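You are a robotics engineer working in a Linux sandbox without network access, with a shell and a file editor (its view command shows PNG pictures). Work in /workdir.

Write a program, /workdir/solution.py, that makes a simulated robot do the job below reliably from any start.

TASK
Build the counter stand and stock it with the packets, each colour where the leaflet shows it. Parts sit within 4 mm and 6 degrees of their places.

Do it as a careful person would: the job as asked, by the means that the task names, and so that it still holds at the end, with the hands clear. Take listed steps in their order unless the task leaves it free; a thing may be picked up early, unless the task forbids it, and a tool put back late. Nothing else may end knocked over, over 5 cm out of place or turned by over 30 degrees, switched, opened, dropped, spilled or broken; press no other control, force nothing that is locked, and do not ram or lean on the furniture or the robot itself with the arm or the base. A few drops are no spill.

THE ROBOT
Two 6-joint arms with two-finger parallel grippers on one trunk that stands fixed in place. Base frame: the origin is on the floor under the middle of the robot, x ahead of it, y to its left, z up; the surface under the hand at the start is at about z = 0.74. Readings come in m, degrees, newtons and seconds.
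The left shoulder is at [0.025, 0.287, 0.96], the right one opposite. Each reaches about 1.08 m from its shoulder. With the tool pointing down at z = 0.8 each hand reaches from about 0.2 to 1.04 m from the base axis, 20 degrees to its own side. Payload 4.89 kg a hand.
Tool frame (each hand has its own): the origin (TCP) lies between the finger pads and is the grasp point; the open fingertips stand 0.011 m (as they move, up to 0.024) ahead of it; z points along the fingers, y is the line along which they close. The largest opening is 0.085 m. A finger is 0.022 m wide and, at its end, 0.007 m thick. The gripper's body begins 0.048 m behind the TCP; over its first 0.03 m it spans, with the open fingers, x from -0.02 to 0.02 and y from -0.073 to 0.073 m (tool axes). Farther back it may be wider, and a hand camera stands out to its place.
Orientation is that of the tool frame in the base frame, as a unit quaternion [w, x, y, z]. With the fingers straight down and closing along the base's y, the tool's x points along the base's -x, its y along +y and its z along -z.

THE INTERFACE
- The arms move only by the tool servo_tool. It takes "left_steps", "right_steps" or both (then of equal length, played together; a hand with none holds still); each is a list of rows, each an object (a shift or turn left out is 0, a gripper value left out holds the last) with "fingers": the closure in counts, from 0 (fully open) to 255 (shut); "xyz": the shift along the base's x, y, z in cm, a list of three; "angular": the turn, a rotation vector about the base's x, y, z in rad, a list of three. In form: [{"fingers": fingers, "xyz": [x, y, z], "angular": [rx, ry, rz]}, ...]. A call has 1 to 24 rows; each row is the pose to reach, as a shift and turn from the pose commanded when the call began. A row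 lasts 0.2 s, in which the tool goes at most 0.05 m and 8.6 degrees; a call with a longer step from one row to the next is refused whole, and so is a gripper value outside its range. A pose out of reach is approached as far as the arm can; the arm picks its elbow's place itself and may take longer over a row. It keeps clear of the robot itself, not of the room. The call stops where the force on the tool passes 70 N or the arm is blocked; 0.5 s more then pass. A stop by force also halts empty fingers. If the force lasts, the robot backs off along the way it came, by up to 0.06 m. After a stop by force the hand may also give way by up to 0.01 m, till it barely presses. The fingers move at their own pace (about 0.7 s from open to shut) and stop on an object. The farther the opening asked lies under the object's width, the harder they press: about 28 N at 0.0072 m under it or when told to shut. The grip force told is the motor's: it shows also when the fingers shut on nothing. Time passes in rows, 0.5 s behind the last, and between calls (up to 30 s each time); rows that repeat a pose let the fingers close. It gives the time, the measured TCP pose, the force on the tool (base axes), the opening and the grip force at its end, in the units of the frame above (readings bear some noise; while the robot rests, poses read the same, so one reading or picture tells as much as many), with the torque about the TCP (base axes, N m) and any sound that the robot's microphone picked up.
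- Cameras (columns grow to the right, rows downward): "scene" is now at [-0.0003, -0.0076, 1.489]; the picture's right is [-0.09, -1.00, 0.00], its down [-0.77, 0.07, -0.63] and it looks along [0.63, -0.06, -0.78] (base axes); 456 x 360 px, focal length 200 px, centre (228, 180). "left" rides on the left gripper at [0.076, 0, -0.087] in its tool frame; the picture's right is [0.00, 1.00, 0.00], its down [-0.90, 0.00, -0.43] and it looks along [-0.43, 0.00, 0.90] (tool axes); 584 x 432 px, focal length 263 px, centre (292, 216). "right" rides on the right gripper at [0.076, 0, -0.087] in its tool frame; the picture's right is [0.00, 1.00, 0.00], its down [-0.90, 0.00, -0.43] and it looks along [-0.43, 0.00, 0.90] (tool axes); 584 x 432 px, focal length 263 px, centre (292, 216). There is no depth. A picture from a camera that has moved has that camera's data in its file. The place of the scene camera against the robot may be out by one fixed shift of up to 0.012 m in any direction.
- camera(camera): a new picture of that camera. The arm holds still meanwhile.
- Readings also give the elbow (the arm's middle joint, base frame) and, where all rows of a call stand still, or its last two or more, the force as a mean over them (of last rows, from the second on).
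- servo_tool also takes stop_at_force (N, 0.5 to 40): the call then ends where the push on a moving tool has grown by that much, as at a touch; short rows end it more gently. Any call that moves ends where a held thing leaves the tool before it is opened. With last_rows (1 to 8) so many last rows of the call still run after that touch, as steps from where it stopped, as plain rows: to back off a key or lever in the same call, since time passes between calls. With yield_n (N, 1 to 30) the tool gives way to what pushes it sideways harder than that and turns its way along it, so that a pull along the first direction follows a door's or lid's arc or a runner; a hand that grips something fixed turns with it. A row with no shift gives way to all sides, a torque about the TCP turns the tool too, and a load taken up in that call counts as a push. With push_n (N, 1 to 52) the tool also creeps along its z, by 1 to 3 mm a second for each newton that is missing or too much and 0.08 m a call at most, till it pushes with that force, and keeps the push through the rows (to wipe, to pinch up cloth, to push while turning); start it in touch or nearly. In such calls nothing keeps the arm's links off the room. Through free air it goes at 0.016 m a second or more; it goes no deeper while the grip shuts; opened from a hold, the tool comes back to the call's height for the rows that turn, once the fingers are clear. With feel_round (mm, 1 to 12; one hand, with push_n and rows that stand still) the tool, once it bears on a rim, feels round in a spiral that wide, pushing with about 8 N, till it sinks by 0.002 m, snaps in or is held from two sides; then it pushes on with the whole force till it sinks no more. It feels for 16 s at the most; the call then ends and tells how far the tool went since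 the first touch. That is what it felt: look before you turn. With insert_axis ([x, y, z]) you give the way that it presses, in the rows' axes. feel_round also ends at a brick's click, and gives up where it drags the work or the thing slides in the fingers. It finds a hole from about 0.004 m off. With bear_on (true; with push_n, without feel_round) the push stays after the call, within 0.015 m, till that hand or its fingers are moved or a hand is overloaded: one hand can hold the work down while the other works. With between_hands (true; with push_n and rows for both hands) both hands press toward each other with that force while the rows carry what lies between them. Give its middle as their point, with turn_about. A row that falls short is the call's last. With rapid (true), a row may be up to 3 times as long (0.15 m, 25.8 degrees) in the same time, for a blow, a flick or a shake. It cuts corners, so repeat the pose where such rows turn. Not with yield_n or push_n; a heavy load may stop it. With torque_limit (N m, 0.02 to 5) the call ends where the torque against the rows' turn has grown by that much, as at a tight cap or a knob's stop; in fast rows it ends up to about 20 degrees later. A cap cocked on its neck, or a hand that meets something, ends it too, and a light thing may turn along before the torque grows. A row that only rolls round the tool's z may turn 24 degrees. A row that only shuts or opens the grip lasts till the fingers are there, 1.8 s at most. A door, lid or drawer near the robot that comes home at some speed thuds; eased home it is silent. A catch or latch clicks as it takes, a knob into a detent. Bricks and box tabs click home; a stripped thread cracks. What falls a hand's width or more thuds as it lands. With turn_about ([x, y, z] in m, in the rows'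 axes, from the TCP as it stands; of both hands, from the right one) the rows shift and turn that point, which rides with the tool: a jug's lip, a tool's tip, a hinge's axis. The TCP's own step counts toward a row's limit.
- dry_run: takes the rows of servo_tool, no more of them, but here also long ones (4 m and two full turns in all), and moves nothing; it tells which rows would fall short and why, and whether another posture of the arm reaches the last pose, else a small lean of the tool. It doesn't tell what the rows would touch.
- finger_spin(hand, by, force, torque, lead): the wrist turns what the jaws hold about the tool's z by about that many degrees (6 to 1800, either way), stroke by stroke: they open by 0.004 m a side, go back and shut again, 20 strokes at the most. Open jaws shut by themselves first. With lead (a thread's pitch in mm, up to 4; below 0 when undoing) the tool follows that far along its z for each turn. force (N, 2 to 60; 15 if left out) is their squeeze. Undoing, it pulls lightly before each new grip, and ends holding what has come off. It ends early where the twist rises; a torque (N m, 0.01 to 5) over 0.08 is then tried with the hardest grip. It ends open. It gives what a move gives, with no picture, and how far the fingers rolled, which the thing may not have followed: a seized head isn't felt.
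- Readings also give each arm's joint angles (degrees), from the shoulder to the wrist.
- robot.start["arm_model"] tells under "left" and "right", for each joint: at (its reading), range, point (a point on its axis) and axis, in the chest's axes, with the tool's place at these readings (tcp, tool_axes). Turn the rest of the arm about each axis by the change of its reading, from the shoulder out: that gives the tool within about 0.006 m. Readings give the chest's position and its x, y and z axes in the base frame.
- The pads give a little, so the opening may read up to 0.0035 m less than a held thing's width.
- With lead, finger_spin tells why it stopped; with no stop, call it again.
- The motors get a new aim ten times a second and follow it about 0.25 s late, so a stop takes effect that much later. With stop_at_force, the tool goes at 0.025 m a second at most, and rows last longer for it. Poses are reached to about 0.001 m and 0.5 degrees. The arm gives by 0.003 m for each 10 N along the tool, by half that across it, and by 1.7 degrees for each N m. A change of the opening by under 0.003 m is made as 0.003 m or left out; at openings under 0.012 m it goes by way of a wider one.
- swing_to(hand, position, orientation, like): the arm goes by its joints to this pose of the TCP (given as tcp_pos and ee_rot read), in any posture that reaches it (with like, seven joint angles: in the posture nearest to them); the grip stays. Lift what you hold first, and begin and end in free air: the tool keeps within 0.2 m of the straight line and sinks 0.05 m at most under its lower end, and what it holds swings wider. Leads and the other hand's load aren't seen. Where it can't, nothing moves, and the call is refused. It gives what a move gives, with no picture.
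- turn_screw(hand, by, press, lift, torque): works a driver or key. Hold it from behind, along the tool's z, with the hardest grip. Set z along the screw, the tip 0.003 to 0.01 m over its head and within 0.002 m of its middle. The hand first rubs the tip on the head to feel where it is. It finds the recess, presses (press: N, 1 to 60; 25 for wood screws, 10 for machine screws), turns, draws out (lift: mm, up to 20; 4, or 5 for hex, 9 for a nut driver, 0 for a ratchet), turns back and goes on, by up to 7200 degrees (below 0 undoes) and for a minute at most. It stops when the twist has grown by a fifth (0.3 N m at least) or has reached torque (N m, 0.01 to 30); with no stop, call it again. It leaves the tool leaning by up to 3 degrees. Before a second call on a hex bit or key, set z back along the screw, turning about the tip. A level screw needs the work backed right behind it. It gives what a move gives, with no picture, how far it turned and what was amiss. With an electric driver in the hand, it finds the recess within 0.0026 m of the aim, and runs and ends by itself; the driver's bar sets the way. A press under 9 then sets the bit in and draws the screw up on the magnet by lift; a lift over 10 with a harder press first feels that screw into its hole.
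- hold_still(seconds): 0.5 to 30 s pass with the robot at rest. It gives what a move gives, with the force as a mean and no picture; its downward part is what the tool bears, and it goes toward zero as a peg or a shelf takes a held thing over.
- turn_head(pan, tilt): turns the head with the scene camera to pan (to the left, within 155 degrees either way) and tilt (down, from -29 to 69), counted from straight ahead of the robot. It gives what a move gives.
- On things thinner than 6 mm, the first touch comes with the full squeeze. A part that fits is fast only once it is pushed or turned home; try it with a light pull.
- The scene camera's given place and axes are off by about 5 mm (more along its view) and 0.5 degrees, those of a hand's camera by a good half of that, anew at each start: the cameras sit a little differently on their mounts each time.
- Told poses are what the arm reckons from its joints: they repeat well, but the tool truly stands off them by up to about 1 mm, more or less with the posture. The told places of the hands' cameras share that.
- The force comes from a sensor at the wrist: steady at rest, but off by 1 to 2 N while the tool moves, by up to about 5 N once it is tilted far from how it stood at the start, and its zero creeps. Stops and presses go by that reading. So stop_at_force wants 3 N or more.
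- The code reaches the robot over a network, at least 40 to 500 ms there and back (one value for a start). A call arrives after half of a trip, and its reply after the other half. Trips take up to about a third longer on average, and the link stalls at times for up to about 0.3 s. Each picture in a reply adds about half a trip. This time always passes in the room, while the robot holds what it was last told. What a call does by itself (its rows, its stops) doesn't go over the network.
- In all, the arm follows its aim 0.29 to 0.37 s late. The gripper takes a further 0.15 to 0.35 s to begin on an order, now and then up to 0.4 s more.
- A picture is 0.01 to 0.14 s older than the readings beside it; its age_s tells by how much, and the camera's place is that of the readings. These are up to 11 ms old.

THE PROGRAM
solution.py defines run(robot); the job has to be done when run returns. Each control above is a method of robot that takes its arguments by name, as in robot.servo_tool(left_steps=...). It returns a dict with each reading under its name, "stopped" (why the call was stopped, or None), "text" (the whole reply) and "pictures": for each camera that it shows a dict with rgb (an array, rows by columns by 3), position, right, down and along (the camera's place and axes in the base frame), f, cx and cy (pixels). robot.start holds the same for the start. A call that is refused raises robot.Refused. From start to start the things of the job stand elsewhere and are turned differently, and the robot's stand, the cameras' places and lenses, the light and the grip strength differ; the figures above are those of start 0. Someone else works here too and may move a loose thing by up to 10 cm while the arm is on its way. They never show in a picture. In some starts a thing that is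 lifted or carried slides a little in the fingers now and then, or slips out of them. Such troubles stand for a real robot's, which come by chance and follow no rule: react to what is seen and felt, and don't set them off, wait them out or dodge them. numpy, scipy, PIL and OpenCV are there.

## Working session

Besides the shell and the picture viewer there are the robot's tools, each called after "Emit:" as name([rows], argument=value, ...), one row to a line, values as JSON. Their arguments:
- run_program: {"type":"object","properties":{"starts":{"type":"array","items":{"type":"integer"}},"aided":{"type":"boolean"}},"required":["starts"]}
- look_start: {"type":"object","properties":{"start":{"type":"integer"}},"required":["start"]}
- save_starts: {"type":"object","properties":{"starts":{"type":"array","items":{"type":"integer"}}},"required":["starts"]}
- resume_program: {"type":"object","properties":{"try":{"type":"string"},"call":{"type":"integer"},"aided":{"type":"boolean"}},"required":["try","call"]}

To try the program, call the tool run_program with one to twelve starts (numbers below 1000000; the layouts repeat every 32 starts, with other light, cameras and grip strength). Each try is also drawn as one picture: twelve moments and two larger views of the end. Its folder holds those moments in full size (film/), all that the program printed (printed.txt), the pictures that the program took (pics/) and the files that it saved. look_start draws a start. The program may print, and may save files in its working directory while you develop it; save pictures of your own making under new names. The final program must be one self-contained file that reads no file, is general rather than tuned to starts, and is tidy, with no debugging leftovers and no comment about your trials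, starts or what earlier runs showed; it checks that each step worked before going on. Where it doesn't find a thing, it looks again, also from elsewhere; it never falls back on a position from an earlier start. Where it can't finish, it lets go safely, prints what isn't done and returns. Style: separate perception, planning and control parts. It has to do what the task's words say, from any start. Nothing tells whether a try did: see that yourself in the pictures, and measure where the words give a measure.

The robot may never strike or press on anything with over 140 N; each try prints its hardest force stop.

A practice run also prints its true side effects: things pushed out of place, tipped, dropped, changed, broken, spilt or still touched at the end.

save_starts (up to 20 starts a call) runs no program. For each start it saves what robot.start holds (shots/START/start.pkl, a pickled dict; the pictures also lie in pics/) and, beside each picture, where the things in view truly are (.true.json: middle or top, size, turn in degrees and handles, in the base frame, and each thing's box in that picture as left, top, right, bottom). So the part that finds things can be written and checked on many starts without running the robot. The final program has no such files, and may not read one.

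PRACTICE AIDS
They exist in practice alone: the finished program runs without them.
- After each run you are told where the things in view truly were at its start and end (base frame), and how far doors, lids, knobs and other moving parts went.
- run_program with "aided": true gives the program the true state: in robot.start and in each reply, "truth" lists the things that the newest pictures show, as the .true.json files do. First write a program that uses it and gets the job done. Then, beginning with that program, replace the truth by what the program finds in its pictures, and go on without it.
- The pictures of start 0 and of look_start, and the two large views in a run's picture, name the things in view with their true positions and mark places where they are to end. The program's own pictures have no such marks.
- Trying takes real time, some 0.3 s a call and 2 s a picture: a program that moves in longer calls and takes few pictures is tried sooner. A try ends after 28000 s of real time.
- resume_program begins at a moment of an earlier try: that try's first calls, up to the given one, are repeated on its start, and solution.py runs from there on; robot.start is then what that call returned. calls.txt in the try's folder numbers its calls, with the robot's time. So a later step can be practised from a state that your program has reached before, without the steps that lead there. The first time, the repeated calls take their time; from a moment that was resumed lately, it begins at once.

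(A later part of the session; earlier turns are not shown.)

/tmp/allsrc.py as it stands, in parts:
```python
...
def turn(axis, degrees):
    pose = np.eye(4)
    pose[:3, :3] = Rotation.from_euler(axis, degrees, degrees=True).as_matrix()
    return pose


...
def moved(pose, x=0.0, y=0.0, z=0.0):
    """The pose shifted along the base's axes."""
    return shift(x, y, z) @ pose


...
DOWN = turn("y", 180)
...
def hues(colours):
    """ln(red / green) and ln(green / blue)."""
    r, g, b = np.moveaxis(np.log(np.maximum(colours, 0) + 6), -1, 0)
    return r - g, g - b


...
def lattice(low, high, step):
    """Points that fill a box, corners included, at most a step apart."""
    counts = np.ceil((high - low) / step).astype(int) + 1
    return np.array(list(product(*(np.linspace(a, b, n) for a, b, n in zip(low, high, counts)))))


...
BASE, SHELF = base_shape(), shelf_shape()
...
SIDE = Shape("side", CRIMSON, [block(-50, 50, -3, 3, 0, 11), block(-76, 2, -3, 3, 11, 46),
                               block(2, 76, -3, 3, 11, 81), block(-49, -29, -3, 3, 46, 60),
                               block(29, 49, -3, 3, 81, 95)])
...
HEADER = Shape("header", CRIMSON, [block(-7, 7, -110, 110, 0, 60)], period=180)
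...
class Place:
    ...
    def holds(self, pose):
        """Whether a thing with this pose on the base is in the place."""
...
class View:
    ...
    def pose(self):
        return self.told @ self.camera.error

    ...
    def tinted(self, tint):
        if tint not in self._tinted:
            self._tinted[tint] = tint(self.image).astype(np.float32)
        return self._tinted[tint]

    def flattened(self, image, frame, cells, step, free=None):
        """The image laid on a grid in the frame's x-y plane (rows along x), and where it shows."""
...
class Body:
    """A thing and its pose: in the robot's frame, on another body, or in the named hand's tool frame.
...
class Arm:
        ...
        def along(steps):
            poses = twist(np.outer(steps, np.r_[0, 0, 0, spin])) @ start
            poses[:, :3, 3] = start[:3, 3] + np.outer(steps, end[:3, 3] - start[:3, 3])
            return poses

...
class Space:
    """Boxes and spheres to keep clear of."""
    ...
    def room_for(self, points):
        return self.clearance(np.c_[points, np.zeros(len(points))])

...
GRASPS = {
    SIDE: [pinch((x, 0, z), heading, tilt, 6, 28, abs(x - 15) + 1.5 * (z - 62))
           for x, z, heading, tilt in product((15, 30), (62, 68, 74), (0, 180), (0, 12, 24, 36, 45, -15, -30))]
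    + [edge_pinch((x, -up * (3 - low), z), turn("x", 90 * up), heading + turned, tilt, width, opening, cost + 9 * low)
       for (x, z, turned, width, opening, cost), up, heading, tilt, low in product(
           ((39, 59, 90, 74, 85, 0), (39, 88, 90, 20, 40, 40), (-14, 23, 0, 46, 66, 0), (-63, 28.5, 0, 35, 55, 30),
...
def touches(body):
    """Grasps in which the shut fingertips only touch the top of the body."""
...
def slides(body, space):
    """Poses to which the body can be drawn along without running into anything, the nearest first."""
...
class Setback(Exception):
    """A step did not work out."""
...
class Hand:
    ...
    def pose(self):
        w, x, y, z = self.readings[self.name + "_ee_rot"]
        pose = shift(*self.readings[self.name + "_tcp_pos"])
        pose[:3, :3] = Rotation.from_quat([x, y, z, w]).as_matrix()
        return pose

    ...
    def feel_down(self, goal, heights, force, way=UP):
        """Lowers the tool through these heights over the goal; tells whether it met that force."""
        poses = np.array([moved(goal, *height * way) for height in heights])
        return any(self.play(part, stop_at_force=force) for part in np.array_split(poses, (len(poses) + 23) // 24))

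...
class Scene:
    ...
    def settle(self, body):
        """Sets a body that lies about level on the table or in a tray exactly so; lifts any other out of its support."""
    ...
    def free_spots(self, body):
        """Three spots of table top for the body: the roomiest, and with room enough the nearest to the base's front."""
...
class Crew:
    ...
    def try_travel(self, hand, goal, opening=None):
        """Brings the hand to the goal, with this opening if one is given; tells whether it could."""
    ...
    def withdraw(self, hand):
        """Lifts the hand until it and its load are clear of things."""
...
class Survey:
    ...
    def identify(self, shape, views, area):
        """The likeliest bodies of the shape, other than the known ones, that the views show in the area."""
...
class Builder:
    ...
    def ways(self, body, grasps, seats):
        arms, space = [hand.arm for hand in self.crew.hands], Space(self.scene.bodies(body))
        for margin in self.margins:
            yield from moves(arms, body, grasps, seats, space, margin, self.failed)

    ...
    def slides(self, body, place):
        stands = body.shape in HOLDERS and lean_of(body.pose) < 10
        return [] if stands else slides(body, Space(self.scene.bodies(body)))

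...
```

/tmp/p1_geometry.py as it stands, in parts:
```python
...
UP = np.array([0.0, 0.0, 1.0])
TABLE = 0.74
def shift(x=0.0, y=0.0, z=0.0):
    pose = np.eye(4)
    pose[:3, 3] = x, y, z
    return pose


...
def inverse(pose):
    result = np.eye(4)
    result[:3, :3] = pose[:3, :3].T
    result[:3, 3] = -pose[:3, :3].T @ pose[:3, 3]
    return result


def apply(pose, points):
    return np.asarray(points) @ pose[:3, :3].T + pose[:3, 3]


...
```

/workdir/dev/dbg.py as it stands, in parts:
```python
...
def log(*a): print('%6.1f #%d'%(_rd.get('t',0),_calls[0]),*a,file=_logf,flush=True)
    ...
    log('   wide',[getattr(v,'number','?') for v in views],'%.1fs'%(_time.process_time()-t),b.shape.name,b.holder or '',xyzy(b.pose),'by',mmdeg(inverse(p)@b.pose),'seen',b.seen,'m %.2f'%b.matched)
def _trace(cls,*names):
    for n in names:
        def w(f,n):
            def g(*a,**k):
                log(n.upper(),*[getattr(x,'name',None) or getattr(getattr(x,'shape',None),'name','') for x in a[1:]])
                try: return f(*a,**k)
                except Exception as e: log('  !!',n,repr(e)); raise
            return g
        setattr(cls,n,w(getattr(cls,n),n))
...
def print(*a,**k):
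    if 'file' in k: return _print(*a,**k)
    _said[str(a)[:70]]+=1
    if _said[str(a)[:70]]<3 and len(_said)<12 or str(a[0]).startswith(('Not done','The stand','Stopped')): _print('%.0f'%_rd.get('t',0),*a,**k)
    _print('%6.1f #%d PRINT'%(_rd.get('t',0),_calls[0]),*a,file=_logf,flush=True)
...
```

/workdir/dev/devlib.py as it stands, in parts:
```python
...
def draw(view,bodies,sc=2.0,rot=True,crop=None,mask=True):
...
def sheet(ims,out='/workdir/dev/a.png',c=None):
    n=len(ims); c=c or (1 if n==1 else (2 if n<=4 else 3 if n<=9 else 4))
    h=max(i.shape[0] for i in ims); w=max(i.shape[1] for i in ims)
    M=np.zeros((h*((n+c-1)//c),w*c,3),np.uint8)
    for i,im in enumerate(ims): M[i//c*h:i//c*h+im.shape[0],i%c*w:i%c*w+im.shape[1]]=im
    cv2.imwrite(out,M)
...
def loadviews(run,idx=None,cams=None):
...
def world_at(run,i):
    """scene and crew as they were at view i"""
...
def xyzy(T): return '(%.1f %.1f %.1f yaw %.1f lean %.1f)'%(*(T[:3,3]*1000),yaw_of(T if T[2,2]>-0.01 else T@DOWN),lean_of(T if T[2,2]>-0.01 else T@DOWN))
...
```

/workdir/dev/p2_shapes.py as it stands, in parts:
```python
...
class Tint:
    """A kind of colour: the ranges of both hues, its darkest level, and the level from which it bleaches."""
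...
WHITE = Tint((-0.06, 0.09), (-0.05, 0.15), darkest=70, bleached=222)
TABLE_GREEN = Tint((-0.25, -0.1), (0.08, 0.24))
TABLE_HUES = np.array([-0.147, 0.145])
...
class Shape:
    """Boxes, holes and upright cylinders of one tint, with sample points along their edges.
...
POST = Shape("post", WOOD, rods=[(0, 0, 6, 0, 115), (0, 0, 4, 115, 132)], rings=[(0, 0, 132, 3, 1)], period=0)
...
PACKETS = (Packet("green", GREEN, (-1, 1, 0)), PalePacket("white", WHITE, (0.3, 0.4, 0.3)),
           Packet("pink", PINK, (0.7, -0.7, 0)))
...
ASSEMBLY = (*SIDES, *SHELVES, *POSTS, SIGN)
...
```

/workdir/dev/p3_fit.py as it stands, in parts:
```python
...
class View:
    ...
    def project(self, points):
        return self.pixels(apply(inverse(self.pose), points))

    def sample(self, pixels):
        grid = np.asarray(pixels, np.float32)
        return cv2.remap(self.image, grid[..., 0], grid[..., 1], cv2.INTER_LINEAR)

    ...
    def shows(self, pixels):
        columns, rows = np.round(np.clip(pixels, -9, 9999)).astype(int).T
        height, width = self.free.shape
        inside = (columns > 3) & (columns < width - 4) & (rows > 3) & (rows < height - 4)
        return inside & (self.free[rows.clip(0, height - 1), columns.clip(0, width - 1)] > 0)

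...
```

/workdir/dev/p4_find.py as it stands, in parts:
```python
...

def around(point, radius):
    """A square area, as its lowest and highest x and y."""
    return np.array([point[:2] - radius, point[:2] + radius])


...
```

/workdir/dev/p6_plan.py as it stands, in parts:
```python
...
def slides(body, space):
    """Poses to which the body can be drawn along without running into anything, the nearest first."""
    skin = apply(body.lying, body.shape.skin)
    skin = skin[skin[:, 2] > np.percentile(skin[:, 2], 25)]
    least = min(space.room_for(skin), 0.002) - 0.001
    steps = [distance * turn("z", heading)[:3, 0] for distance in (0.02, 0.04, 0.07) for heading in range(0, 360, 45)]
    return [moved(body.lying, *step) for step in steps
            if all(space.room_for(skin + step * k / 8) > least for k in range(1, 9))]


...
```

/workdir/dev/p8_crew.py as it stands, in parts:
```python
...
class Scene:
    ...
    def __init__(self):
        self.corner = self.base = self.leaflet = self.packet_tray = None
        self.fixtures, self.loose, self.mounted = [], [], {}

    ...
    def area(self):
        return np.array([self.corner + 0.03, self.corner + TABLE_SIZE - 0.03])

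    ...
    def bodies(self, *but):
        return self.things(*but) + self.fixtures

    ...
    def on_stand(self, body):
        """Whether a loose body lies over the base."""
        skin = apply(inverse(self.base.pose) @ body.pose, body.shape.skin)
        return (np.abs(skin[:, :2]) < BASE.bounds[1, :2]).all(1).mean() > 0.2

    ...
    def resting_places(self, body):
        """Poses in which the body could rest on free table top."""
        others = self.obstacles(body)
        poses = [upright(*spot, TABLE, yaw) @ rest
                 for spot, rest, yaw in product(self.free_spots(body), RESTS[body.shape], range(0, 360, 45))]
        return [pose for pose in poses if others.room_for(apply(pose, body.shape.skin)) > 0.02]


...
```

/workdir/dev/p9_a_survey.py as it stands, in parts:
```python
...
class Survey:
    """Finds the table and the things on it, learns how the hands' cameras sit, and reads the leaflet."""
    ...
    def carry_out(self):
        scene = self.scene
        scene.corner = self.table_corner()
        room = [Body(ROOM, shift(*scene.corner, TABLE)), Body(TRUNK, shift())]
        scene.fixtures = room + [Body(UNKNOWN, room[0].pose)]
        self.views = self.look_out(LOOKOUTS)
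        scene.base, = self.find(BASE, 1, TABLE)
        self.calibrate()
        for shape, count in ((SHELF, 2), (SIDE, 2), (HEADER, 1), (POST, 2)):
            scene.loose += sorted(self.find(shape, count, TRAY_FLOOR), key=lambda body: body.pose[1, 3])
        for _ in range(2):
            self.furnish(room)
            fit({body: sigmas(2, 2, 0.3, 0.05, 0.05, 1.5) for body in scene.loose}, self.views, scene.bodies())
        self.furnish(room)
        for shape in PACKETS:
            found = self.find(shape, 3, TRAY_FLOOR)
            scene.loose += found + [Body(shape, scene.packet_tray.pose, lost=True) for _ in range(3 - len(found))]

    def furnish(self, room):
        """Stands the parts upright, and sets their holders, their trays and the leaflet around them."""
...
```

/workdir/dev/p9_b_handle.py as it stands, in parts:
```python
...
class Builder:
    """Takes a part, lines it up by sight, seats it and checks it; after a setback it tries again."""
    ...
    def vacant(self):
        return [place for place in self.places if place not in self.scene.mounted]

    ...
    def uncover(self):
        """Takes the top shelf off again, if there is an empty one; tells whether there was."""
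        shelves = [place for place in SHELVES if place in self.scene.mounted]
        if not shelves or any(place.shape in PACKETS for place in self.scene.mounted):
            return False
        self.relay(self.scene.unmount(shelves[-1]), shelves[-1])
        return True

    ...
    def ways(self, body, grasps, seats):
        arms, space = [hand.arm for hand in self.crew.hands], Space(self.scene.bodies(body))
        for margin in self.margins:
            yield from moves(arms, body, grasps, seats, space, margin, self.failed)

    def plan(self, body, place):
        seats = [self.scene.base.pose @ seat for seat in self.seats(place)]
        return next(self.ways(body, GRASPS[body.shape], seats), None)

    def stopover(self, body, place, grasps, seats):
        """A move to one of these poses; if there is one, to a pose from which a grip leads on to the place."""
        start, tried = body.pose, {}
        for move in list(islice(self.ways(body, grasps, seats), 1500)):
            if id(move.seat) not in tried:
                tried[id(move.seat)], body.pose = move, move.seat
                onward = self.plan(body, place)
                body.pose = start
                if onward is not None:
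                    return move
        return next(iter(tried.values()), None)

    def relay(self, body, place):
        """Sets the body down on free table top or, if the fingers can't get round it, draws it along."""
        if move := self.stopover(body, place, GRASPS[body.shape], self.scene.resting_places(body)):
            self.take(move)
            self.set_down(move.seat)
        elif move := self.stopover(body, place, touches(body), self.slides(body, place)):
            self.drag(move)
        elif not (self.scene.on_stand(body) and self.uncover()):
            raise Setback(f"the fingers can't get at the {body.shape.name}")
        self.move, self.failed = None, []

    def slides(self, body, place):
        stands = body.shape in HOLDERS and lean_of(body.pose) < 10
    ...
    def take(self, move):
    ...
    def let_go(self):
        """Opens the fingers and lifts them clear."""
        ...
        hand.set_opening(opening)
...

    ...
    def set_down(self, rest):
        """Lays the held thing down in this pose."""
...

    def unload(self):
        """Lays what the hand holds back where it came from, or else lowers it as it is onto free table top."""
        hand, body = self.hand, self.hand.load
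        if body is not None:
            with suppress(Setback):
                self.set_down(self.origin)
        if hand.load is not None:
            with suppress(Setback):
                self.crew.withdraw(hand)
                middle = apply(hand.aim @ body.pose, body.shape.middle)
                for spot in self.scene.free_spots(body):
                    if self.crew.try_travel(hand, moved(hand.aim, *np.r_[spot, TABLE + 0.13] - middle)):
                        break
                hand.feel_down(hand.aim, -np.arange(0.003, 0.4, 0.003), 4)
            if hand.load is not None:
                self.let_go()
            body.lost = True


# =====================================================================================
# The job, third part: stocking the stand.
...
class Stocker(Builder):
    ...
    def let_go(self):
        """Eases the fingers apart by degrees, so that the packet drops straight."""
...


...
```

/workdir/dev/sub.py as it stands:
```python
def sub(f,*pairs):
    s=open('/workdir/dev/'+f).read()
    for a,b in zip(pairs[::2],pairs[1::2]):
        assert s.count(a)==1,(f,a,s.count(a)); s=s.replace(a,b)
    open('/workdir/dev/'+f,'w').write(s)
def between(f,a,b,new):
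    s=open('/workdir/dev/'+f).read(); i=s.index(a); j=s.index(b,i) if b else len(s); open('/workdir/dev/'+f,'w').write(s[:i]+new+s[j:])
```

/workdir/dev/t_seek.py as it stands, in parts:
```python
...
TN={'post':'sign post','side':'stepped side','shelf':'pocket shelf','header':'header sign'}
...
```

View /workdir/dev/a.png

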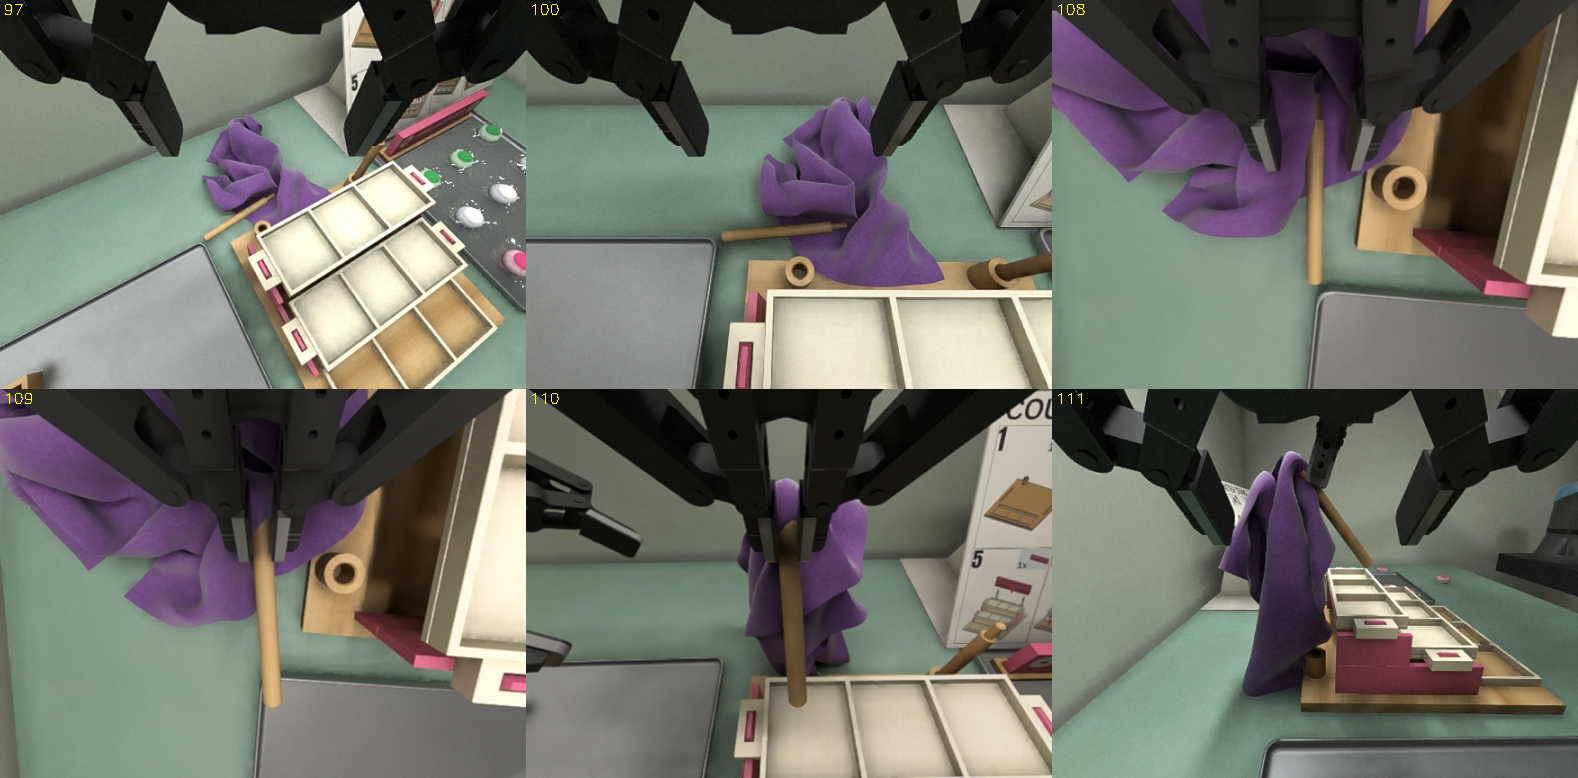

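```bash
cd /workdir/dev; sed -n '75,100p' p2_shapes.py; grep -n -A14 'def flattened' p3_fit.py; grep -n -A16 'def free_of' p3_fit.py; grep -n -A22 '^def hidden' p3_fit.py; sed -n 1,30p p1_geometry.py
```

```text
        self.bounds = np.array([self.blocks[:, 0].min(0), self.blocks[:, 1].max(0)])
        self.middle = self.bounds.mean(0)
        if tint is not None:
            samples = self._creases() + [sample for ring in rings for sample in self._ring(*ring)]
            self.creases = np.array(samples).reshape(-1, 4, 3)
            self.skin = np.concatenate([lattice(*corners, 0.012) for corners in self.blocks])

    def _rod_boxes(self, share):
        return np.reshape([[[x - share * r, y - share * r, z0], [x + share * r, y + share * r, z1]]
                           for x, y, r, z0, z1 in self.rods], (-1, 2, 3))

    def _filled(self, points):
        return within(points, self.solids) & ~within(points, self.holes)

    def _creases(self):
        """(point, tangent, face normal, face normal) along every outer edge of the boxes."""
        axes, samples = np.eye(3), {}
        signs = list(product((-1, 1), repeat=2))
        for corners, along in product(np.concatenate([self.solids, self.holes]), range(3)):
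            a, b = [k for k in (2, 1, 0) if k != along]
            low, high = corners[:, along]
            count = round(2.5 * np.sqrt((high - low) / MM))
            for i, j in product((0, 1), repeat=2):
                points = np.zeros((count, 3))
                points[:, along] = low + (high - low) * (np.arange(count) + 2) / (count + 3)
                points[:, a], points[:, b] = corners[i, a], corners[j, b]
107:    def flattened(self, image, frame, cells, step, free=None):
108-        """The image laid on a grid in the frame's x-y plane (rows along x), and where it shows."""
109-        plane = (inverse(self.pose) @ frame)[:3][:, [1, 0, 3]] * [step, step, 1]
110-        lens = np.array([[self.focal, 0, self.centre[0]], [0, self.focal, self.centre[1]], [0, 0, 1]])
111-        flat, shown = (cv2.warpPerspective(picture, lens @ plane, (int(cells[1]), int(cells[0])),
112-                                           flags=cv2.INTER_LINEAR | cv2.WARP_INVERSE_MAP)
113-                       for picture in (image, self.free if free is None else free))
114-        depth = np.add.outer(plane[2, 1] * np.arange(cells[0]), plane[2, 0] * np.arange(cells[1]))
115-        return flat, (shown > 0) & (depth + plane[2, 2] > 0.03)
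116-
117-    def shows(self, pixels):
118-        columns, rows = np.round(np.clip(pixels, -9, 9999)).astype(int).T
119-        height, width = self.free.shape
120-        inside = (columns > 3) & (columns < width - 4) & (rows > 3) & (rows < height - 4)
121-        return inside & (self.free[rows.clip(0, height - 1), columns.clip(0, width - 1)] > 0)
123:    def free_of(self, bodies):
124-        """The pixels that show neither the robot nor these bodies."""
125-        free = self.free.copy()
126-        for body in bodies:
127-            for corners in body.shape.blocks:
128-                self._blank(free, apply(body.pose_with(self.tools), lattice(*corners, 0.07)))
129-        return free
130-
131-    def _blank(self, mask, points):
132-        local = apply(inverse(self.pose), points)
133-        pixels = self.pixels(local[local[:, 2] > 0])
134-        if len(pixels) > 2:
135-            cv2.fillConvexPoly(mask, cv2.convexHull(np.round(pixels.clip(-3e4, 3e4)).astype(np.int32)), 0)
136-
137-    def _mask_robot(self, tool, opening, other_arm):
138-        for corners in gripper_hulls(opening):
139-            self._blank(self.free, apply(tool, corners))
186:def hidden(points, eye, bodies, tools):
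187-    """Which points the bodies hide from the eye."""
188-    result = np.zeros(len(points), bool)
189-    for body in bodies if len(points) else ():
190-        to_body = inverse(body.pose_with(tools))
191-        start = apply(to_body, points)
192-        way = apply(to_body, eye) - start
193-        way = np.where(np.abs(way) < 1e-9, 1e-9, way)[:, None, :]
194-        low = (body.shape.opaque[:, 0] + 1e-4 - start[:, None, :]) / way
195-        high = (body.shape.opaque[:, 1] - 1e-4 - start[:, None, :]) / way
196-        enter, leave = np.minimum(low, high).max(2), np.maximum(low, high).min(2)
197-        result |= ((leave > enter) & (leave > 0.002) & (enter < 1)).any(1)
198-    return result
199-
200-
201-@dataclass
202-class EdgeMatch:
203-    points: np.ndarray
204-    normals: np.ndarray
205-    targets: np.ndarray
206-    weights: np.ndarray
207-
208-
"""Builds the counter stand and stocks it with the packets as the leaflet shows."""
from collections import Counter
from contextlib import suppress
from dataclasses import dataclass
from functools import cache
from itertools import chain, islice, product

import cv2
import numpy as np
from scipy.ndimage import map_coordinates, maximum_filter
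from scipy.spatial.distance import cdist
from scipy.spatial.transform import Rotation

# =====================================================================================
# Geometry. Poses are 4 x 4 matrices, lengths are in m and angles in degrees.
# =====================================================================================

MM = 0.001
UP = np.array([0.0, 0.0, 1.0])
TABLE = 0.74


def shift(x=0.0, y=0.0, z=0.0):
    pose = np.eye(4)
    pose[:3, 3] = x, y, z
    return pose


def turn(axis, degrees):
    pose = np.eye(4)
```

```bash
cd /workdir/dev; python3 - <<'E'
exec(open('/workdir/dev/sub.py').read())
sub('p1_geometry.py','from scipy.ndimage import map_coordinates','from scipy.ndimage import label, map_coordinates')
sub('p2_shapes.py','TABLE_GREEN = Tint(','PURPLE = Tint((0.15, 0.75), (-1.3, -0.5))\nTABLE_GREEN = Tint(')
sub('p4_find.py','def around(point, radius):','''def find_cloths(views, area):
    """The purple cloths in the area, as low boxes that hide nothing."""
    step, corner = 0.01, np.r_[area[0], TABLE]
    flats = [view.flattened(view.tinted(PURPLE), shift(*corner + 0.01 * UP), (area[1] - area[0]) / step, step)
             for view in views]
    patches, count = label(sum((share - 0.4) * shown for share, shown in flats) > 0)
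    cloths = []
    for cells in (np.argwhere(patches == index + 1) for index in range(count)):
        rows = [step * np.pad(cells[cells[:, 0] == row], ((0, 0), (0, 1))) for row in np.unique(cells[:, 0])]
        boxes = [(row[0] - (step / 2, step / 2, 0), row[-1] + (step / 2, step / 2, 0.03)) for row in rows]
        if len(cells) > 50:
            cloths.append(Body(Shape("cloth", film=boxes), shift(*corner)))
    return cloths


def around(point, radius):''')
sub('p8_crew.py','self.fixtures, self.loose, self.mounted = [], [], {}','self.fixtures, self.cloths, self.loose, self.mounted = [], [], [], {}')
sub('p9_a_survey.py','''        self.furnish(room)
        for shape in PACKETS:''','''        self.furnish(room)
        scene.cloths = find_cloths(self.views, scene.area)
        for shape in PACKETS:''')
sub('p9_b_handle.py','Space(self.scene.bodies(body))\n        for margin','Space(self.scene.bodies(body) + self.scene.cloths)\n        for margin',
'''        elif not (self.scene.on_stand(body) and self.uncover()):
            raise Setback(f"the fingers can't get at the {body.shape.name}")
''','''        elif not (self.scene.on_stand(body) and self.uncover()):
            if not self.scene.cloths:
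                raise Setback(f"the fingers can't get at the {body.shape.name}")
            self.scene.cloths = []
''',
'''        """Sets the body down on free table top or, if the fingers can't get round it, draws it along."""''',
'''        """Sets the body down on free table top or, if the fingers can't get round it, draws it along.

        Failing both, it uncovers the body, or at last lets the fingers come down on a cloth.
        """''')
E
cat > /tmp/c1.py <<'E'
exec(open('/workdir/dev/devlib.py').read())
ims=[]
for run in ['030:113','030:111','030:107','030:108','030:112','029:160','029:161','029:162','029:163','029:164','026:8','026:11','026:18']:
    try:
        scene,crew,v=world_at(run,12)
    except Exception as e: print(run,e); continue
    V,_=loadviews(run,list(range(11))); C=find_cloths(list(V.values()),scene.area)
    print(run,[(len(c.shape.blocks),(apply(inverse(scene.base.pose)@c.pose,c.shape.bounds)*1000).round()[:,:2].tolist()) for c in C])
run='030:113'
scene,crew,v=world_at(run,108); V,_=loadviews(run,list(range(11))); scene.cloths=find_cloths(list(V.values()),scene.area)
b=Builder(crew,Survey(crew)); b.places=ASSEMBLY; body=[x for x in scene.loose if x.shape is POST][0]; place=b.vacant[0]
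m=b.plan(body,place); print('direct',m and xyzy(m.grasp.tool))
m=b.stopover(body,place,GRASPS[POST],scene.resting_places(body)); print('relay',m and (xyzy(m.grasp.tool),xyzy(body.pose@m.grasp.tool)))
E
python3 /tmp/c1.py
```

```text
Traceback (most recent call last):
  File "/tmp/c1.py", line 7, in <module>
    V,_=loadviews(run,list(range(11))); C=find_cloths(list(V.values()),scene.area)
                                          ~~~~~~~~~~~^^^^^^^^^^^^^^^^^^^^^^^^^^^^^
  File "/tmp/allsrc.py", line 771, in find_cloths
    flats = [view.flattened(view.tinted(PURPLE), shift(*corner + 0.01 * UP), (area[1] - area[0]) / step, step)
             ~~~~~~~~~~~~~~^^^^^^^^^^^^^^^^^^^^^^^^^^^^^^^^^^^^^^^^^^^^^^^^^^^^^^^^^^^^^^^^^^^^^^^^^^^^^^^^^^^
  File "/tmp/allsrc.py", line 490, in flattened
    return flat, (shown > 0) & (depth + plane[2, 2] > 0.03)
                 ~~~~~~~~~~~~^~~~~~~~~~~~~~~~~~~~~~~~~~~~~~
ValueError: operands could not be broadcast together with shapes (74,116) (74,117) 
```

```bash
cd /workdir/dev; python3 - <<'E'
exec(open('/workdir/dev/sub.py').read())
sub('p4_find.py','''    flats = [view.flattened(view.tinted(PURPLE), shift(*corner + 0.01 * UP), (area[1] - area[0]) / step, step)
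             for view in views]
''','''    size = np.ceil((area[1] - area[0]) / step).astype(int)
    flats = [view.flattened(view.tinted(PURPLE), shift(*corner + 0.01 * UP), size, step) for view in views]
''')
E
python3 /tmp/c1.py
```

```text
030:113 []
030:111 []
030:107 []
030:108 []
030:112 []
029:160 []
029:161 []
029:162 []
029:163 []
029:164 []
026:8 12
026:11 12
026:18 12
direct (0.0 21.2 104.6 yaw -90.0 lean 55.0)
relay ('(0.0 21.2 55.4 yaw 90.0 lean 55.0)', '(882.4 93.2 766.7 yaw 95.6 lean 35.0)')
```

```bash
cd /workdir/dev; cat > /tmp/c2.py <<'E'
exec(open('/workdir/dev/devlib.py').read())
for run in ['030:113','030:111','030:107','029:160','029:163']:
    scene,crew,v=world_at(run,12)
    V,_=loadviews(run,list(range(11)))
    P=apply(scene.base.pose,lattice(np.array([.15,-.02,.01]),np.array([.2,.03,.01]),.005))
    col=np.concatenate([v.sample(v.project(P))[v.shows(v.project(P))] for v in V.values()])
    print(run,len(col),np.percentile(col,50,axis=0),[np.percentile(h,[5,50,95]) for h in hues(col)])
E
python3 /tmp/c2.py; grep -n -B2 -A22 'def balanced\|def _balance\|def tinted' p3_fit.py | head -60
```

```text
030:113 1160 [[115.36  79.91 126.25]] [array([0.22, 0.37, 0.41]), array([-0.5 , -0.46, -0.26])]
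030:111 1157 [[112.39  78.43 123.68]] [array([0.13, 0.35, 0.4 ]), array([-0.5 , -0.45, -0.16])]
030:107 1160 [[116.1   78.47 128.56]] [array([0.27, 0.38, 0.4 ]), array([-0.51, -0.48, -0.33])]
029:160 1184 [[116.35  79.   129.27]] [array([0.27, 0.38, 0.4 ]), array([-0.51, -0.48, -0.35])]
029:163 1063 [[109.31  73.93 121.49]] [array([0.27, 0.38, 0.4 ]), array([-0.51, -0.48, -0.34])]
55-        self.name, self.error, self.gain = name, np.eye(4), None
56-
57:    def balanced(self, image):
58-        """The image without the cast, which the first picture of the table top, the greenest wide area, tells."""
59-        if self.gain is None:
60-            both = np.stack(hues(cv2.blur(image, (7, 7))), -1)
61-            greenness = (both[..., 1] - both[..., 0]) * (np.abs(both - TABLE_HUES).max(-1) < 0.14) * (image[..., 1] > 60)
62-            level = np.percentile(greenness, 97)
63-            if level < 0.16:
64-                return image
65-            red, yellow = TABLE_HUES - np.median(both[greenness > level - 0.07], axis=0)
66-            self.gain = np.exp([red, 0, -yellow]).astype(np.float32)
67-        return image * self.gain
68-
69-
70-class View:
71-    """One picture. From a hand, it comes with both tools' poses, its own opening and the other arm."""
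72-
73-    def __init__(self, camera, picture, tools=None, opening=None, other_arm=()):
74-        self.camera, self.tools = camera, dict(tools or {})
75-        self.told = shift(*picture["position"])
76-        axes = np.array([picture["right"], picture["down"], picture["along"]]).T
77-        self.told[:3, :3] = Rotation.from_matrix(axes).as_matrix()
78-        self.focal, self.centre = picture["f"], np.array([picture["cx"], picture["cy"]]) - 0.5
79-        self.image = camera.balanced(cv2.GaussianBlur(picture["rgb"].astype(np.float32), (0, 0), 0.6))
--
100-        return cv2.remap(self.image, grid[..., 0], grid[..., 1], cv2.INTER_LINEAR)
101-
102:    def tinted(self, tint):
103-        if tint not in self._tinted:
104-            self._tinted[tint] = tint(self.image).astype(np.float32)
105-        return self._tinted[tint]
106-
107-    def flattened(self, image, frame, cells, step, free=None):
108-        """The image laid on a grid in the frame's x-y plane (rows along x), and where it shows."""
109-        plane = (inverse(self.pose) @ frame)[:3][:, [1, 0, 3]] * [step, step, 1]
110-        lens = np.array([[self.focal, 0, self.centre[0]], [0, self.focal, self.centre[1]], [0, 0, 1]])
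111-        flat, shown = (cv2.warpPerspective(picture, lens @ plane, (int(cells[1]), int(cells[0])),
112-                                           flags=cv2.INTER_LINEAR | cv2.WARP_INVERSE_MAP)
113-                       for picture in (image, self.free if free is None else free))
114-        depth = np.add.outer(plane[2, 1] * np.arange(cells[0]), plane[2, 0] * np.arange(cells[1]))
115-        return flat, (shown > 0) & (depth + plane[2, 2] > 0.03)
116-
117-    def shows(self, pixels):
118-        columns, rows = np.round(np.clip(pixels, -9, 9999)).astype(int).T
119-        height, width = self.free.shape
120-        inside = (columns > 3) & (columns < width - 4) & (rows > 3) & (rows < height - 4)
121-        return inside & (self.free[rows.clip(0, height - 1), columns.clip(0, width - 1)] > 0)
122-
123-    def free_of(self, bodies):
124-        """The pixels that show neither the robot nor these bodies."""
```

```bash
cd /workdir/dev; sed -i 's/^PURPLE = .*/PURPLE = Tint((0.2, 0.5), (-0.65, -0.3))/' p2_shapes.py; python3 /tmp/c1.py
```

```text
030:113 [(22, [[111.0, -49.0], [329.0, 143.0]])]
030:111 [(23, [[111.0, -44.0], [343.0, 145.0]])]
030:107 [(23, [[125.0, -45.0], [355.0, 135.0]])]
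030:108 [(21, [[123.0, -48.0], [328.0, 138.0]])]
030:112 [(23, [[124.0, -57.0], [355.0, 122.0]])]
029:160 [(23, [[125.0, -55.0], [355.0, 135.0]])]
029:161 [(22, [[115.0, -58.0], [341.0, 125.0]])]
029:162 [(22, [[118.0, -46.0], [320.0, 162.0]])]
029:163 [(23, [[120.0, -45.0], [350.0, 135.0]])]
029:164 [(24, [[113.0, -49.0], [359.0, 122.0]])]
026:8 12
026:11 12
026:18 12
direct None
relay ('(0.0 21.2 5.4 yaw 90.0 lean 55.0)', '(877.6 142.9 766.6 yaw 95.6 lean 35.0)')
```

```bash
cd /workdir/dev; cat > t_rec.py <<'E'
exec(open('/workdir/dev/t_seek.py').read().split("if __name__")[0])
ims=[]
for spec in sys.argv[2:]:
    shape={'post':POST,'side':SIDE,'shelf':SHELF,'header':HEADER}[sys.argv[1]]
    run,i=spec.rsplit(':',1); idx=list(range(int(i),int(i)+4))
    scene,crew,v=world_at(run,idx[-1]); V,_=loadviews(run,idx); views=list(V.values())
    V0,_=loadviews(run,list(range(11))); scene.cloths=find_cloths(list(V0.values()),scene.area)
    T=[t for v in views for t in v.truth or [] if t['name']==TN[sys.argv[1]]]
    body=[b for b in scene.loose if b.shape is shape][0]; body.lost=True
    F=Survey(crew).identify(shape,views,np.clip(around(np.array(T[-1]['centre']),.27),*scene.area))
    body.pose=F[0].pose; body.lost=False; scene.settle(body)
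    b=Builder(crew,Survey(crew)); b.places=ASSEMBLY; place=b.vacant[0]
    print(spec,xyzy(body.pose),body.centre)
    m=b.plan(body,place); print('  direct',m and xyzy(body.pose@m.grasp.tool))
    m=b.stopover(body,place,GRASPS[shape],scene.resting_places(body)); print('  relay',m and (xyzy(body.pose@m.grasp.tool),xyzy(m.seat)))
    S=b.slides(body,place); m=b.stopover(body,place,touches(body),S); print('  drag',len(S),m and (xyzy(body.pose@m.grasp.tool),(m.seat-body.pose)[:3,3]))
    ims+=[draw(views[k],scene.bodies(),.9) for k in (1,3)]
sheet(ims,c=4 if len(ims)>4 else 2)
E
python3 t_rec.py header 030:111:265 025:107:173 025:107:189 025:106:134
```

```text
Traceback (most recent call last):
  File "/workdir/dev/t_rec.py", line 9, in <module>
    body=[b for b in scene.loose if b.shape is shape][0]; body.lost=True
         ~~~~~~~~~~~~~~~~~~~~~~~~~~~~~~~~~~~~~~~~~~~~^^^
IndexError: list index out of range
```

View /workdir/dev/a.png

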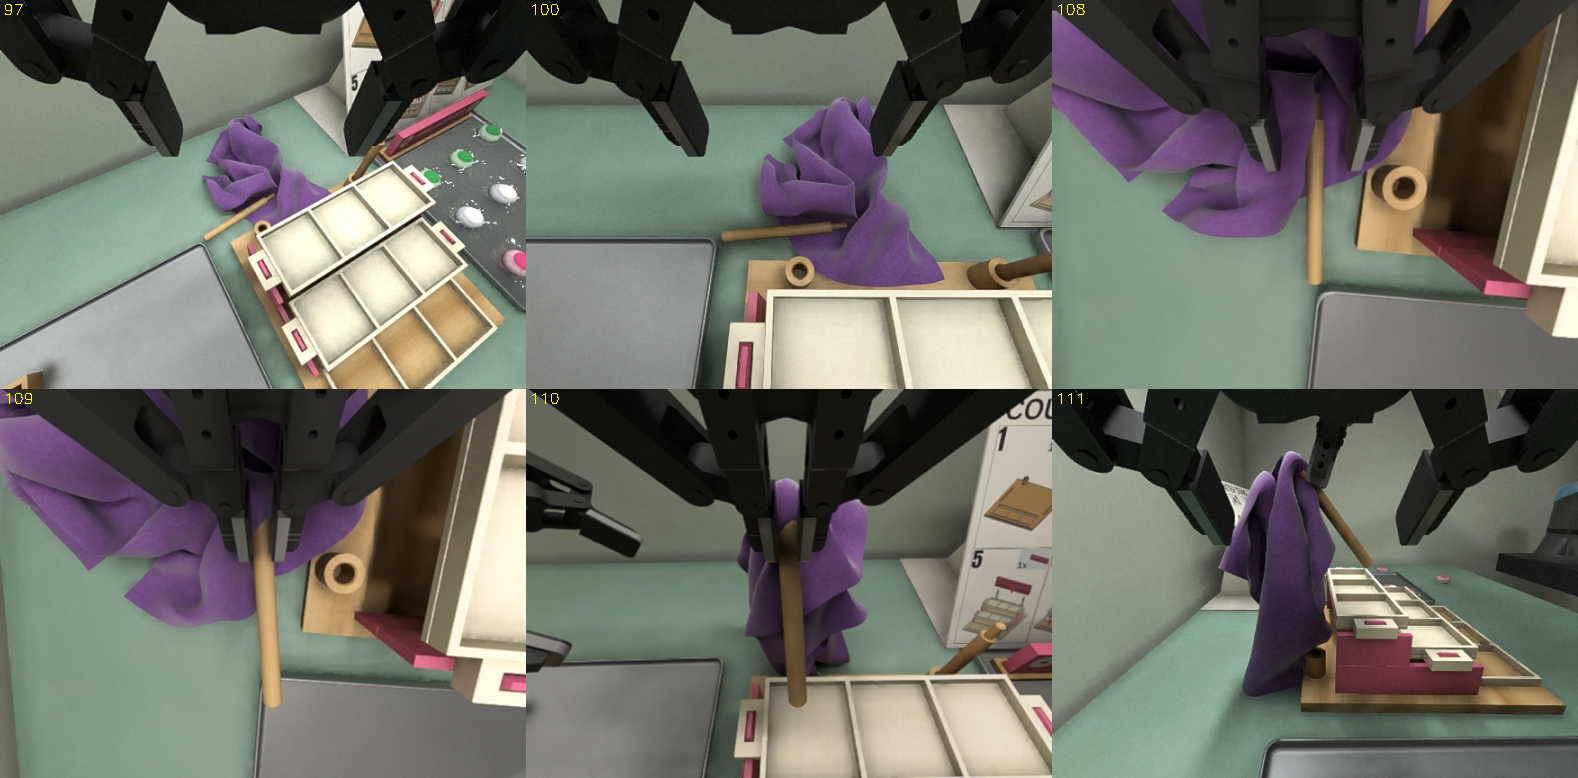

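```bash
cd /workdir/dev; sed -i 's/    body=\[b for b in scene.loose if b.shape is shape\]\[0\]; body.lost=True/    body=Body(shape,shift(),lost=True); scene.loose.append(body)/' t_rec.py; python3 t_rec.py header 030:111:265 025:107:173 025:107:189 025:106:134
```

```text
030:111:265 (797.4 -222.0 761.3 yaw -0.4 lean 71.5) [ 0.83 -0.22  0.77]
  direct None
  relay None
  drag 6 ('(825.9 -222.2 807.2 yaw -0.0 lean 0.0)', array([0.  , 0.02, 0.  ]))
025:107:173 (805.9 -512.8 753.6 yaw 179.8 lean 21.5) [ 0.79 -0.51  0.78]
  direct (788.5 -513.9 797.9 yaw -90.2 lean 21.5)
  relay ('(788.5 -513.9 797.9 yaw -90.2 lean 21.5)', '(373.5 -205.0 740.0 yaw 180.0 lean 0.0)')
  drag 21 ('(795.0 -513.5 836.1 yaw 45.0 lean 0.0)', array([0.02, 0.  , 0.  ]))
025:107:189 (754.1 -519.2 755.1 yaw -0.6 lean 76.3) [ 0.78 -0.52  0.76]
  direct None
  relay ('(779.0 -554.1 776.6 yaw -93.5 lean 23.6)', '(352.2 -226.2 850.0 yaw 135.0 lean 90.0)')
  drag 11 ('(783.3 -519.8 794.5 yaw 0.0 lean 0.0)', array([0.02, 0.  , 0.  ]))
025:106:134 (751.5 -374.4 763.0 yaw -177.4 lean 85.3) [ 0.72 -0.38  0.77]
  direct None
  relay ('(723.2 -380.8 780.4 yaw -85.4 lean 19.3)', '(351.2 -53.8 850.0 yaw 135.0 lean 90.0)')
  drag 21 ('(721.6 -376.4 797.0 yaw 0.0 lean 0.0)', array([0.02, 0.  , 0.  ]))
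```

```bash
cd /workdir/dev; cat >> t_rec.py <<'E'
if os.environ.get('SL'):
    start=body.pose; R=scene.resting_places(body)
    for s in S:
        body.pose=s; t0=time.time(); m=next(b.ways(body,GRASPS[shape],R),None)
        print((s-start)[:3,3],m and xyzy(body.pose@m.grasp.tool),'%.1f'%(time.time()-t0))
    body.pose=start
    skin=apply(body.pose,body.shape.skin); skin=skin[skin[:,2]>np.percentile(skin[:,2],25)]
    for d in ([0,0],[-.02,0],[-.014,-.014],[0,-.02],[0,-.04],[-.02,-.04]):
        print(d,sorted((round(Space([o]).room_for(skin+[*d,0])*1000,1),o.shape.name) for o in scene.bodies(body))[:3])
E
SL=1 python3 t_rec.py header 030:111:265
```

```text
030:111:265 (797.4 -222.0 761.3 yaw -0.4 lean 71.5) [ 0.83 -0.22  0.77]
  direct None
  relay None
  drag 6 ('(825.9 -222.2 807.2 yaw -0.0 lean 0.0)', array([0.  , 0.02, 0.  ]))
[0.   0.02 0.  ] None 0.3
[ 0.   -0.02  0.  ] None 0.3
[0.   0.04 0.  ] None 0.3
[ 0.   -0.04  0.  ] None 0.3
[0.   0.07 0.  ] None 0.3
[ 0.   -0.07  0.  ] None 0.2
[0, 0] [(-0.5, 'leaflet'), (1.1, 'base'), (4.7, 'post')]
[-0.02, 0] [(-7.5, 'base'), (-2.6, 'post'), (11.3, 'tray')]
[-0.014, -0.014] [(4.1, 'base'), (7.7, 'post'), (11.3, 'tray')]
[0, -0.02] [(-0.6, 'leaflet'), (10.3, 'base'), (11.7, 'tray')]
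[0, -0.04] [(-0.6, 'leaflet'), (11.4, 'tray'), (12.2, 'holder')]
[-0.02, -0.04] [(11.4, 'holder'), (11.4, 'tray'), (12.0, 'base')]
```

```bash
cd /workdir/dev; python3 - <<'E'
exec(open('/workdir/dev/sub.py').read())
sub('p6_plan.py','''    steps = [distance * turn("z", heading)[:3, 0] for distance in (0.02, 0.04, 0.07) for heading in range(0, 360, 45)]''',
'''    steps = [distance * turn("z", 22.5 * k)[:3, 0] for distance in (0.02, 0.04, 0.07) for k in range(16)]''',
'''without running into anything, the nearest first."""''','''without running into anything."""''')
between('p9_b_handle.py','    def stopover(','    def relay(','''    def can_lift(self, body):
        return any(self.ways(body, GRASPS[body.shape], self.scene.resting_places(body)))

    def stopover(self, body, grasps, seats, leads_on):
        """A move to one of these poses; if there is one, to a pose of the body for which leads_on() holds."""
        start, tried = body.pose, {}
        for move in list(islice(self.ways(body, grasps, seats), 3000)):
            if id(move.seat) not in tried:
                tried[id(move.seat)], body.pose = move, move.seat
                onward = leads_on()
                body.pose = start
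                if onward:
                    return move
        return next(iter(tried.values()), None)

''')
sub('p9_b_handle.py','''        if move := self.stopover(body, place, GRASPS[body.shape], self.scene.resting_places(body)):
            self.take(move)
            self.set_down(move.seat)
        elif move := self.stopover(body, place, touches(body), self.slides(body, place)):
''','''        rests = self.scene.resting_places(body)
        if move := self.stopover(body, GRASPS[body.shape], rests, lambda: self.plan(body, place)):
            self.take(move)
            self.set_down(move.seat)
        elif move := self.stopover(body, touches(body), self.slides(body, place),
                                   lambda: any(self.ways(body, GRASPS[body.shape], rests))):
''','''    def can_lift(self, body):
        return any(self.ways(body, GRASPS[body.shape], self.scene.resting_places(body)))

''','')
sub('t_rec.py',"m=b.stopover(body,place,GRASPS[shape],scene.resting_places(body))","R=scene.resting_places(body); t0=time.time(); m=b.stopover(body,GRASPS[shape],R,lambda:b.plan(body,place))",
"m=b.stopover(body,place,touches(body),S); print('  drag',","m=b.stopover(body,touches(body),S,lambda:any(b.ways(body,GRASPS[shape],R))); print('  drag','%.0fs'%(time.time()-t0),")
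E
grep -n stopover *.py | grep -v -E '^(p9_b|t_rec|dbg)'; SL=1 python3 t_rec.py header 030:111:265
```

```text
t.py:6:    t=time.time(); m=B.stopover(body,pl,GRASPS[POST],scene.resting_places(body)); print(' relay',m and (desc(m),m.grasp.tool[:3,3]*1000,xyzy(m.seat)),time.time()-t)
t5.py:21:            mv=B.stopover(body, place, GRASPS[body.shape], scene.resting_places(body))
t5.py:32:        mv=S.stopover(b,bad[0],GRASPS[b.shape],scene.resting_places(b))
030:111:265 (797.4 -222.0 761.3 yaw -0.4 lean 71.5) [ 0.83 -0.22  0.77]
  direct None
  relay None
  drag 2s 7 ('(825.9 -222.2 807.2 yaw -0.0 lean 0.0)', array([-0.02, -0.04,  0.  ]))
[0.   0.02 0.  ] None 0.3
[ 0.   -0.02  0.  ] None 0.3
[0.   0.04 0.  ] None 0.3
[-0.02 -0.04  0.  ] (805.8 -255.0 785.2 yaw 92.8 lean 27.2) 0.1
[ 0.   -0.04  0.  ] None 0.3
[0.   0.07 0.  ] None 0.3
[ 0.   -0.07  0.  ] None 0.2
[0, 0] [(-0.5, 'leaflet'), (1.1, 'base'), (4.7, 'post')]
[-0.02, 0] [(-7.5, 'base'), (-2.6, 'post'), (11.3, 'tray')]
[-0.014, -0.014] [(4.1, 'base'), (7.7, 'post'), (11.3, 'tray')]
[0, -0.02] [(-0.6, 'leaflet'), (10.3, 'base'), (11.7, 'tray')]
[0, -0.04] [(-0.6, 'leaflet'), (11.4, 'tray'), (12.2, 'holder')]
[-0.02, -0.04] [(11.4, 'holder'), (11.4, 'tray'), (12.0, 'base')]
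```

```bash
cd /workdir/dev; python3 - <<'E'
exec(open('/workdir/dev/sub.py').read())
between('p9_b_handle.py','    def unload(self):','# =====================================================================================\n# The job, third part','''    def unload(self):
        """Lays what the hand holds back where it came from, or else lowers it as it is onto free table top."""
        hand, body = self.hand, self.hand.load
        if body is not None:
            with suppress(Setback):
                self.set_down(self.origin)
        if hand.load is not None:
            with suppress(Setback):
                self.crew.withdraw(hand)
                for tool, spot in product((hand.aim, DOWN), self.scene.free_spots(body)):
                    middle = apply(tool @ body.pose, body.shape.middle)
                    if self.crew.try_travel(hand, moved(tool, *np.r_[spot, TABLE + 0.13] - middle)):
                        break
                hand.feel_down(hand.aim, -np.arange(0.003, 0.4, 0.003), 4)
            if hand.load is not None:
                self.let_go()
            body.lost = True


''')
sub('t5.py',"B.stopover(body, place, GRASPS[body.shape], scene.resting_places(body))","B.stopover(body, GRASPS[body.shape], scene.resting_places(body), lambda: B.plan(body,place))","S.stopover(b,bad[0],GRASPS[b.shape],scene.resting_places(b))","S.stopover(b,GRASPS[b.shape],scene.resting_places(b),lambda: S.plan(b,bad[0]))")
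sub('dbg.py',"def _trace(cls","""_ft=fit_tumbled
def fit_tumbled(b,views,*a,**k):
    _quiet[0]+=1; t=_time.process_time(); p=b.pose
    try: _ft(b,views,*a,**k)
    finally: _quiet[0]-=1
    log('   tumbled',[getattr(v,'number','?') for v in views],'%.1fs'%(_time.process_time()-t),b.shape.name,xyzy(b.pose),'seen',b.seen,'m %.2f'%b.matched)
def _trace(cls""")
E
cat e0.py; cat e_drop.py; ./mk.sh e0.py; cat t_pk.py | head -30
```

```text
import random as _random
_D=dict(armed=False,rng=None,todo=None)
_PARTS,_PACKS=2,2
_lu=Builder.line_up
def _lu2(self,target,depth):
    if _D['rng'] is None:
        r=_D['rng']=_random.Random(str(self.crew.robot.start['left_tcp_pos'])+str(self.crew.robot.start['pictures']['scene']['rgb'].sum()))
        _D['todo']=set(r.sample(range(7),_PARTS))|set(r.sample(range(7,16),_PACKS))
    k=len(self.scene.mounted)
    if k in _D['todo']: _D['todo'].discard(k); _D['armed']=self.hand
    try: return _lu(self,target,depth)
    finally: _D['armed']=False
Builder.line_up=_lu2
def _servo(s,**kw):
    h=_D['armed']; key=h and h.name+'_steps'
    _calls[0]+=1
    if h and key in kw and len(kw[key])>7:
        _D['armed']=False; rows=kw[key]; k=_D['rng'].randrange(0,len(rows)-2)
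        rows=[dict(r,**({'fingers':counts_for(h.opening+.02)} if i>=k else {})) for i,r in enumerate(rows[:k+4])]
        s.r.servo_tool(**{key:rows}); _calls[0]+=1
        s.last=s.r.servo_tool(**{key:[{'fingers':255 if h.load.shape not in PACKETS else 99}]}); s.last['stopped']='dropped on purpose'
        log('DROP',h.load.shape.name)
    else: s.last=s.r.servo_tool(**kw)
    _rd['t']=s.last['t']
    return s.last
_Robot.servo_tool=_servo
import re,glob,sys,numpy as np
rows=[]
for d in sorted(sum((glob.glob('/workdir/runs/%s*/log.txt'%r) for r in sys.argv[1:]),[])):
    L=open(d).read().split('\n')
    for i,l in enumerate(L):
        if 'LEAVE' in l and 'packet' in l:
            m=re.search(r'(\w) \d+ f None \{.*?\((\S+) (\S+) (\S+) yaw (\S+) lean (\S+)\) d \[(.*?)\] F \[(.*?)\].* w (\S+) g (\S+)',L[i-1])
            m2=re.search(r'f (\d+) ',L[i+1])
            j=next((k for k in range(i,i+14) if 'packet' in L[k] and ' by ' in L[k] and l.split('LEAVE ')[1].split(' at')[0] in L[k] and (k+1>=len(L) or ' by ' not in L[k+1])),None)
            if not m or j is None: continue
            q=re.search(r'\((\S+) (\S+) (\S+) yaw (\S+)',L[j]); x,y=float(q[1]),float(q[2])
            px=min((-94,-16,62),key=lambda a:abs(a-x)); py=min((-70,0,70),key=lambda a:abs(a-y))
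            yaw=float(m[5]); c,s=np.cos(np.radians(yaw)),np.sin(np.radians(yaw)); dx,dy=x-px,y-py
            rows.append((m[1],round(yaw),round(float(m[6])),px,py,round(dx,1),round(dy,1),round(c*dx+s*dy,1),round(-s*dx+c*dy,1),m[8].split()[-1],m[9],m[10],m2[1],d.split('/')[3][-4:]))
for r in sorted(rows): print(*r,sep='\t')
```

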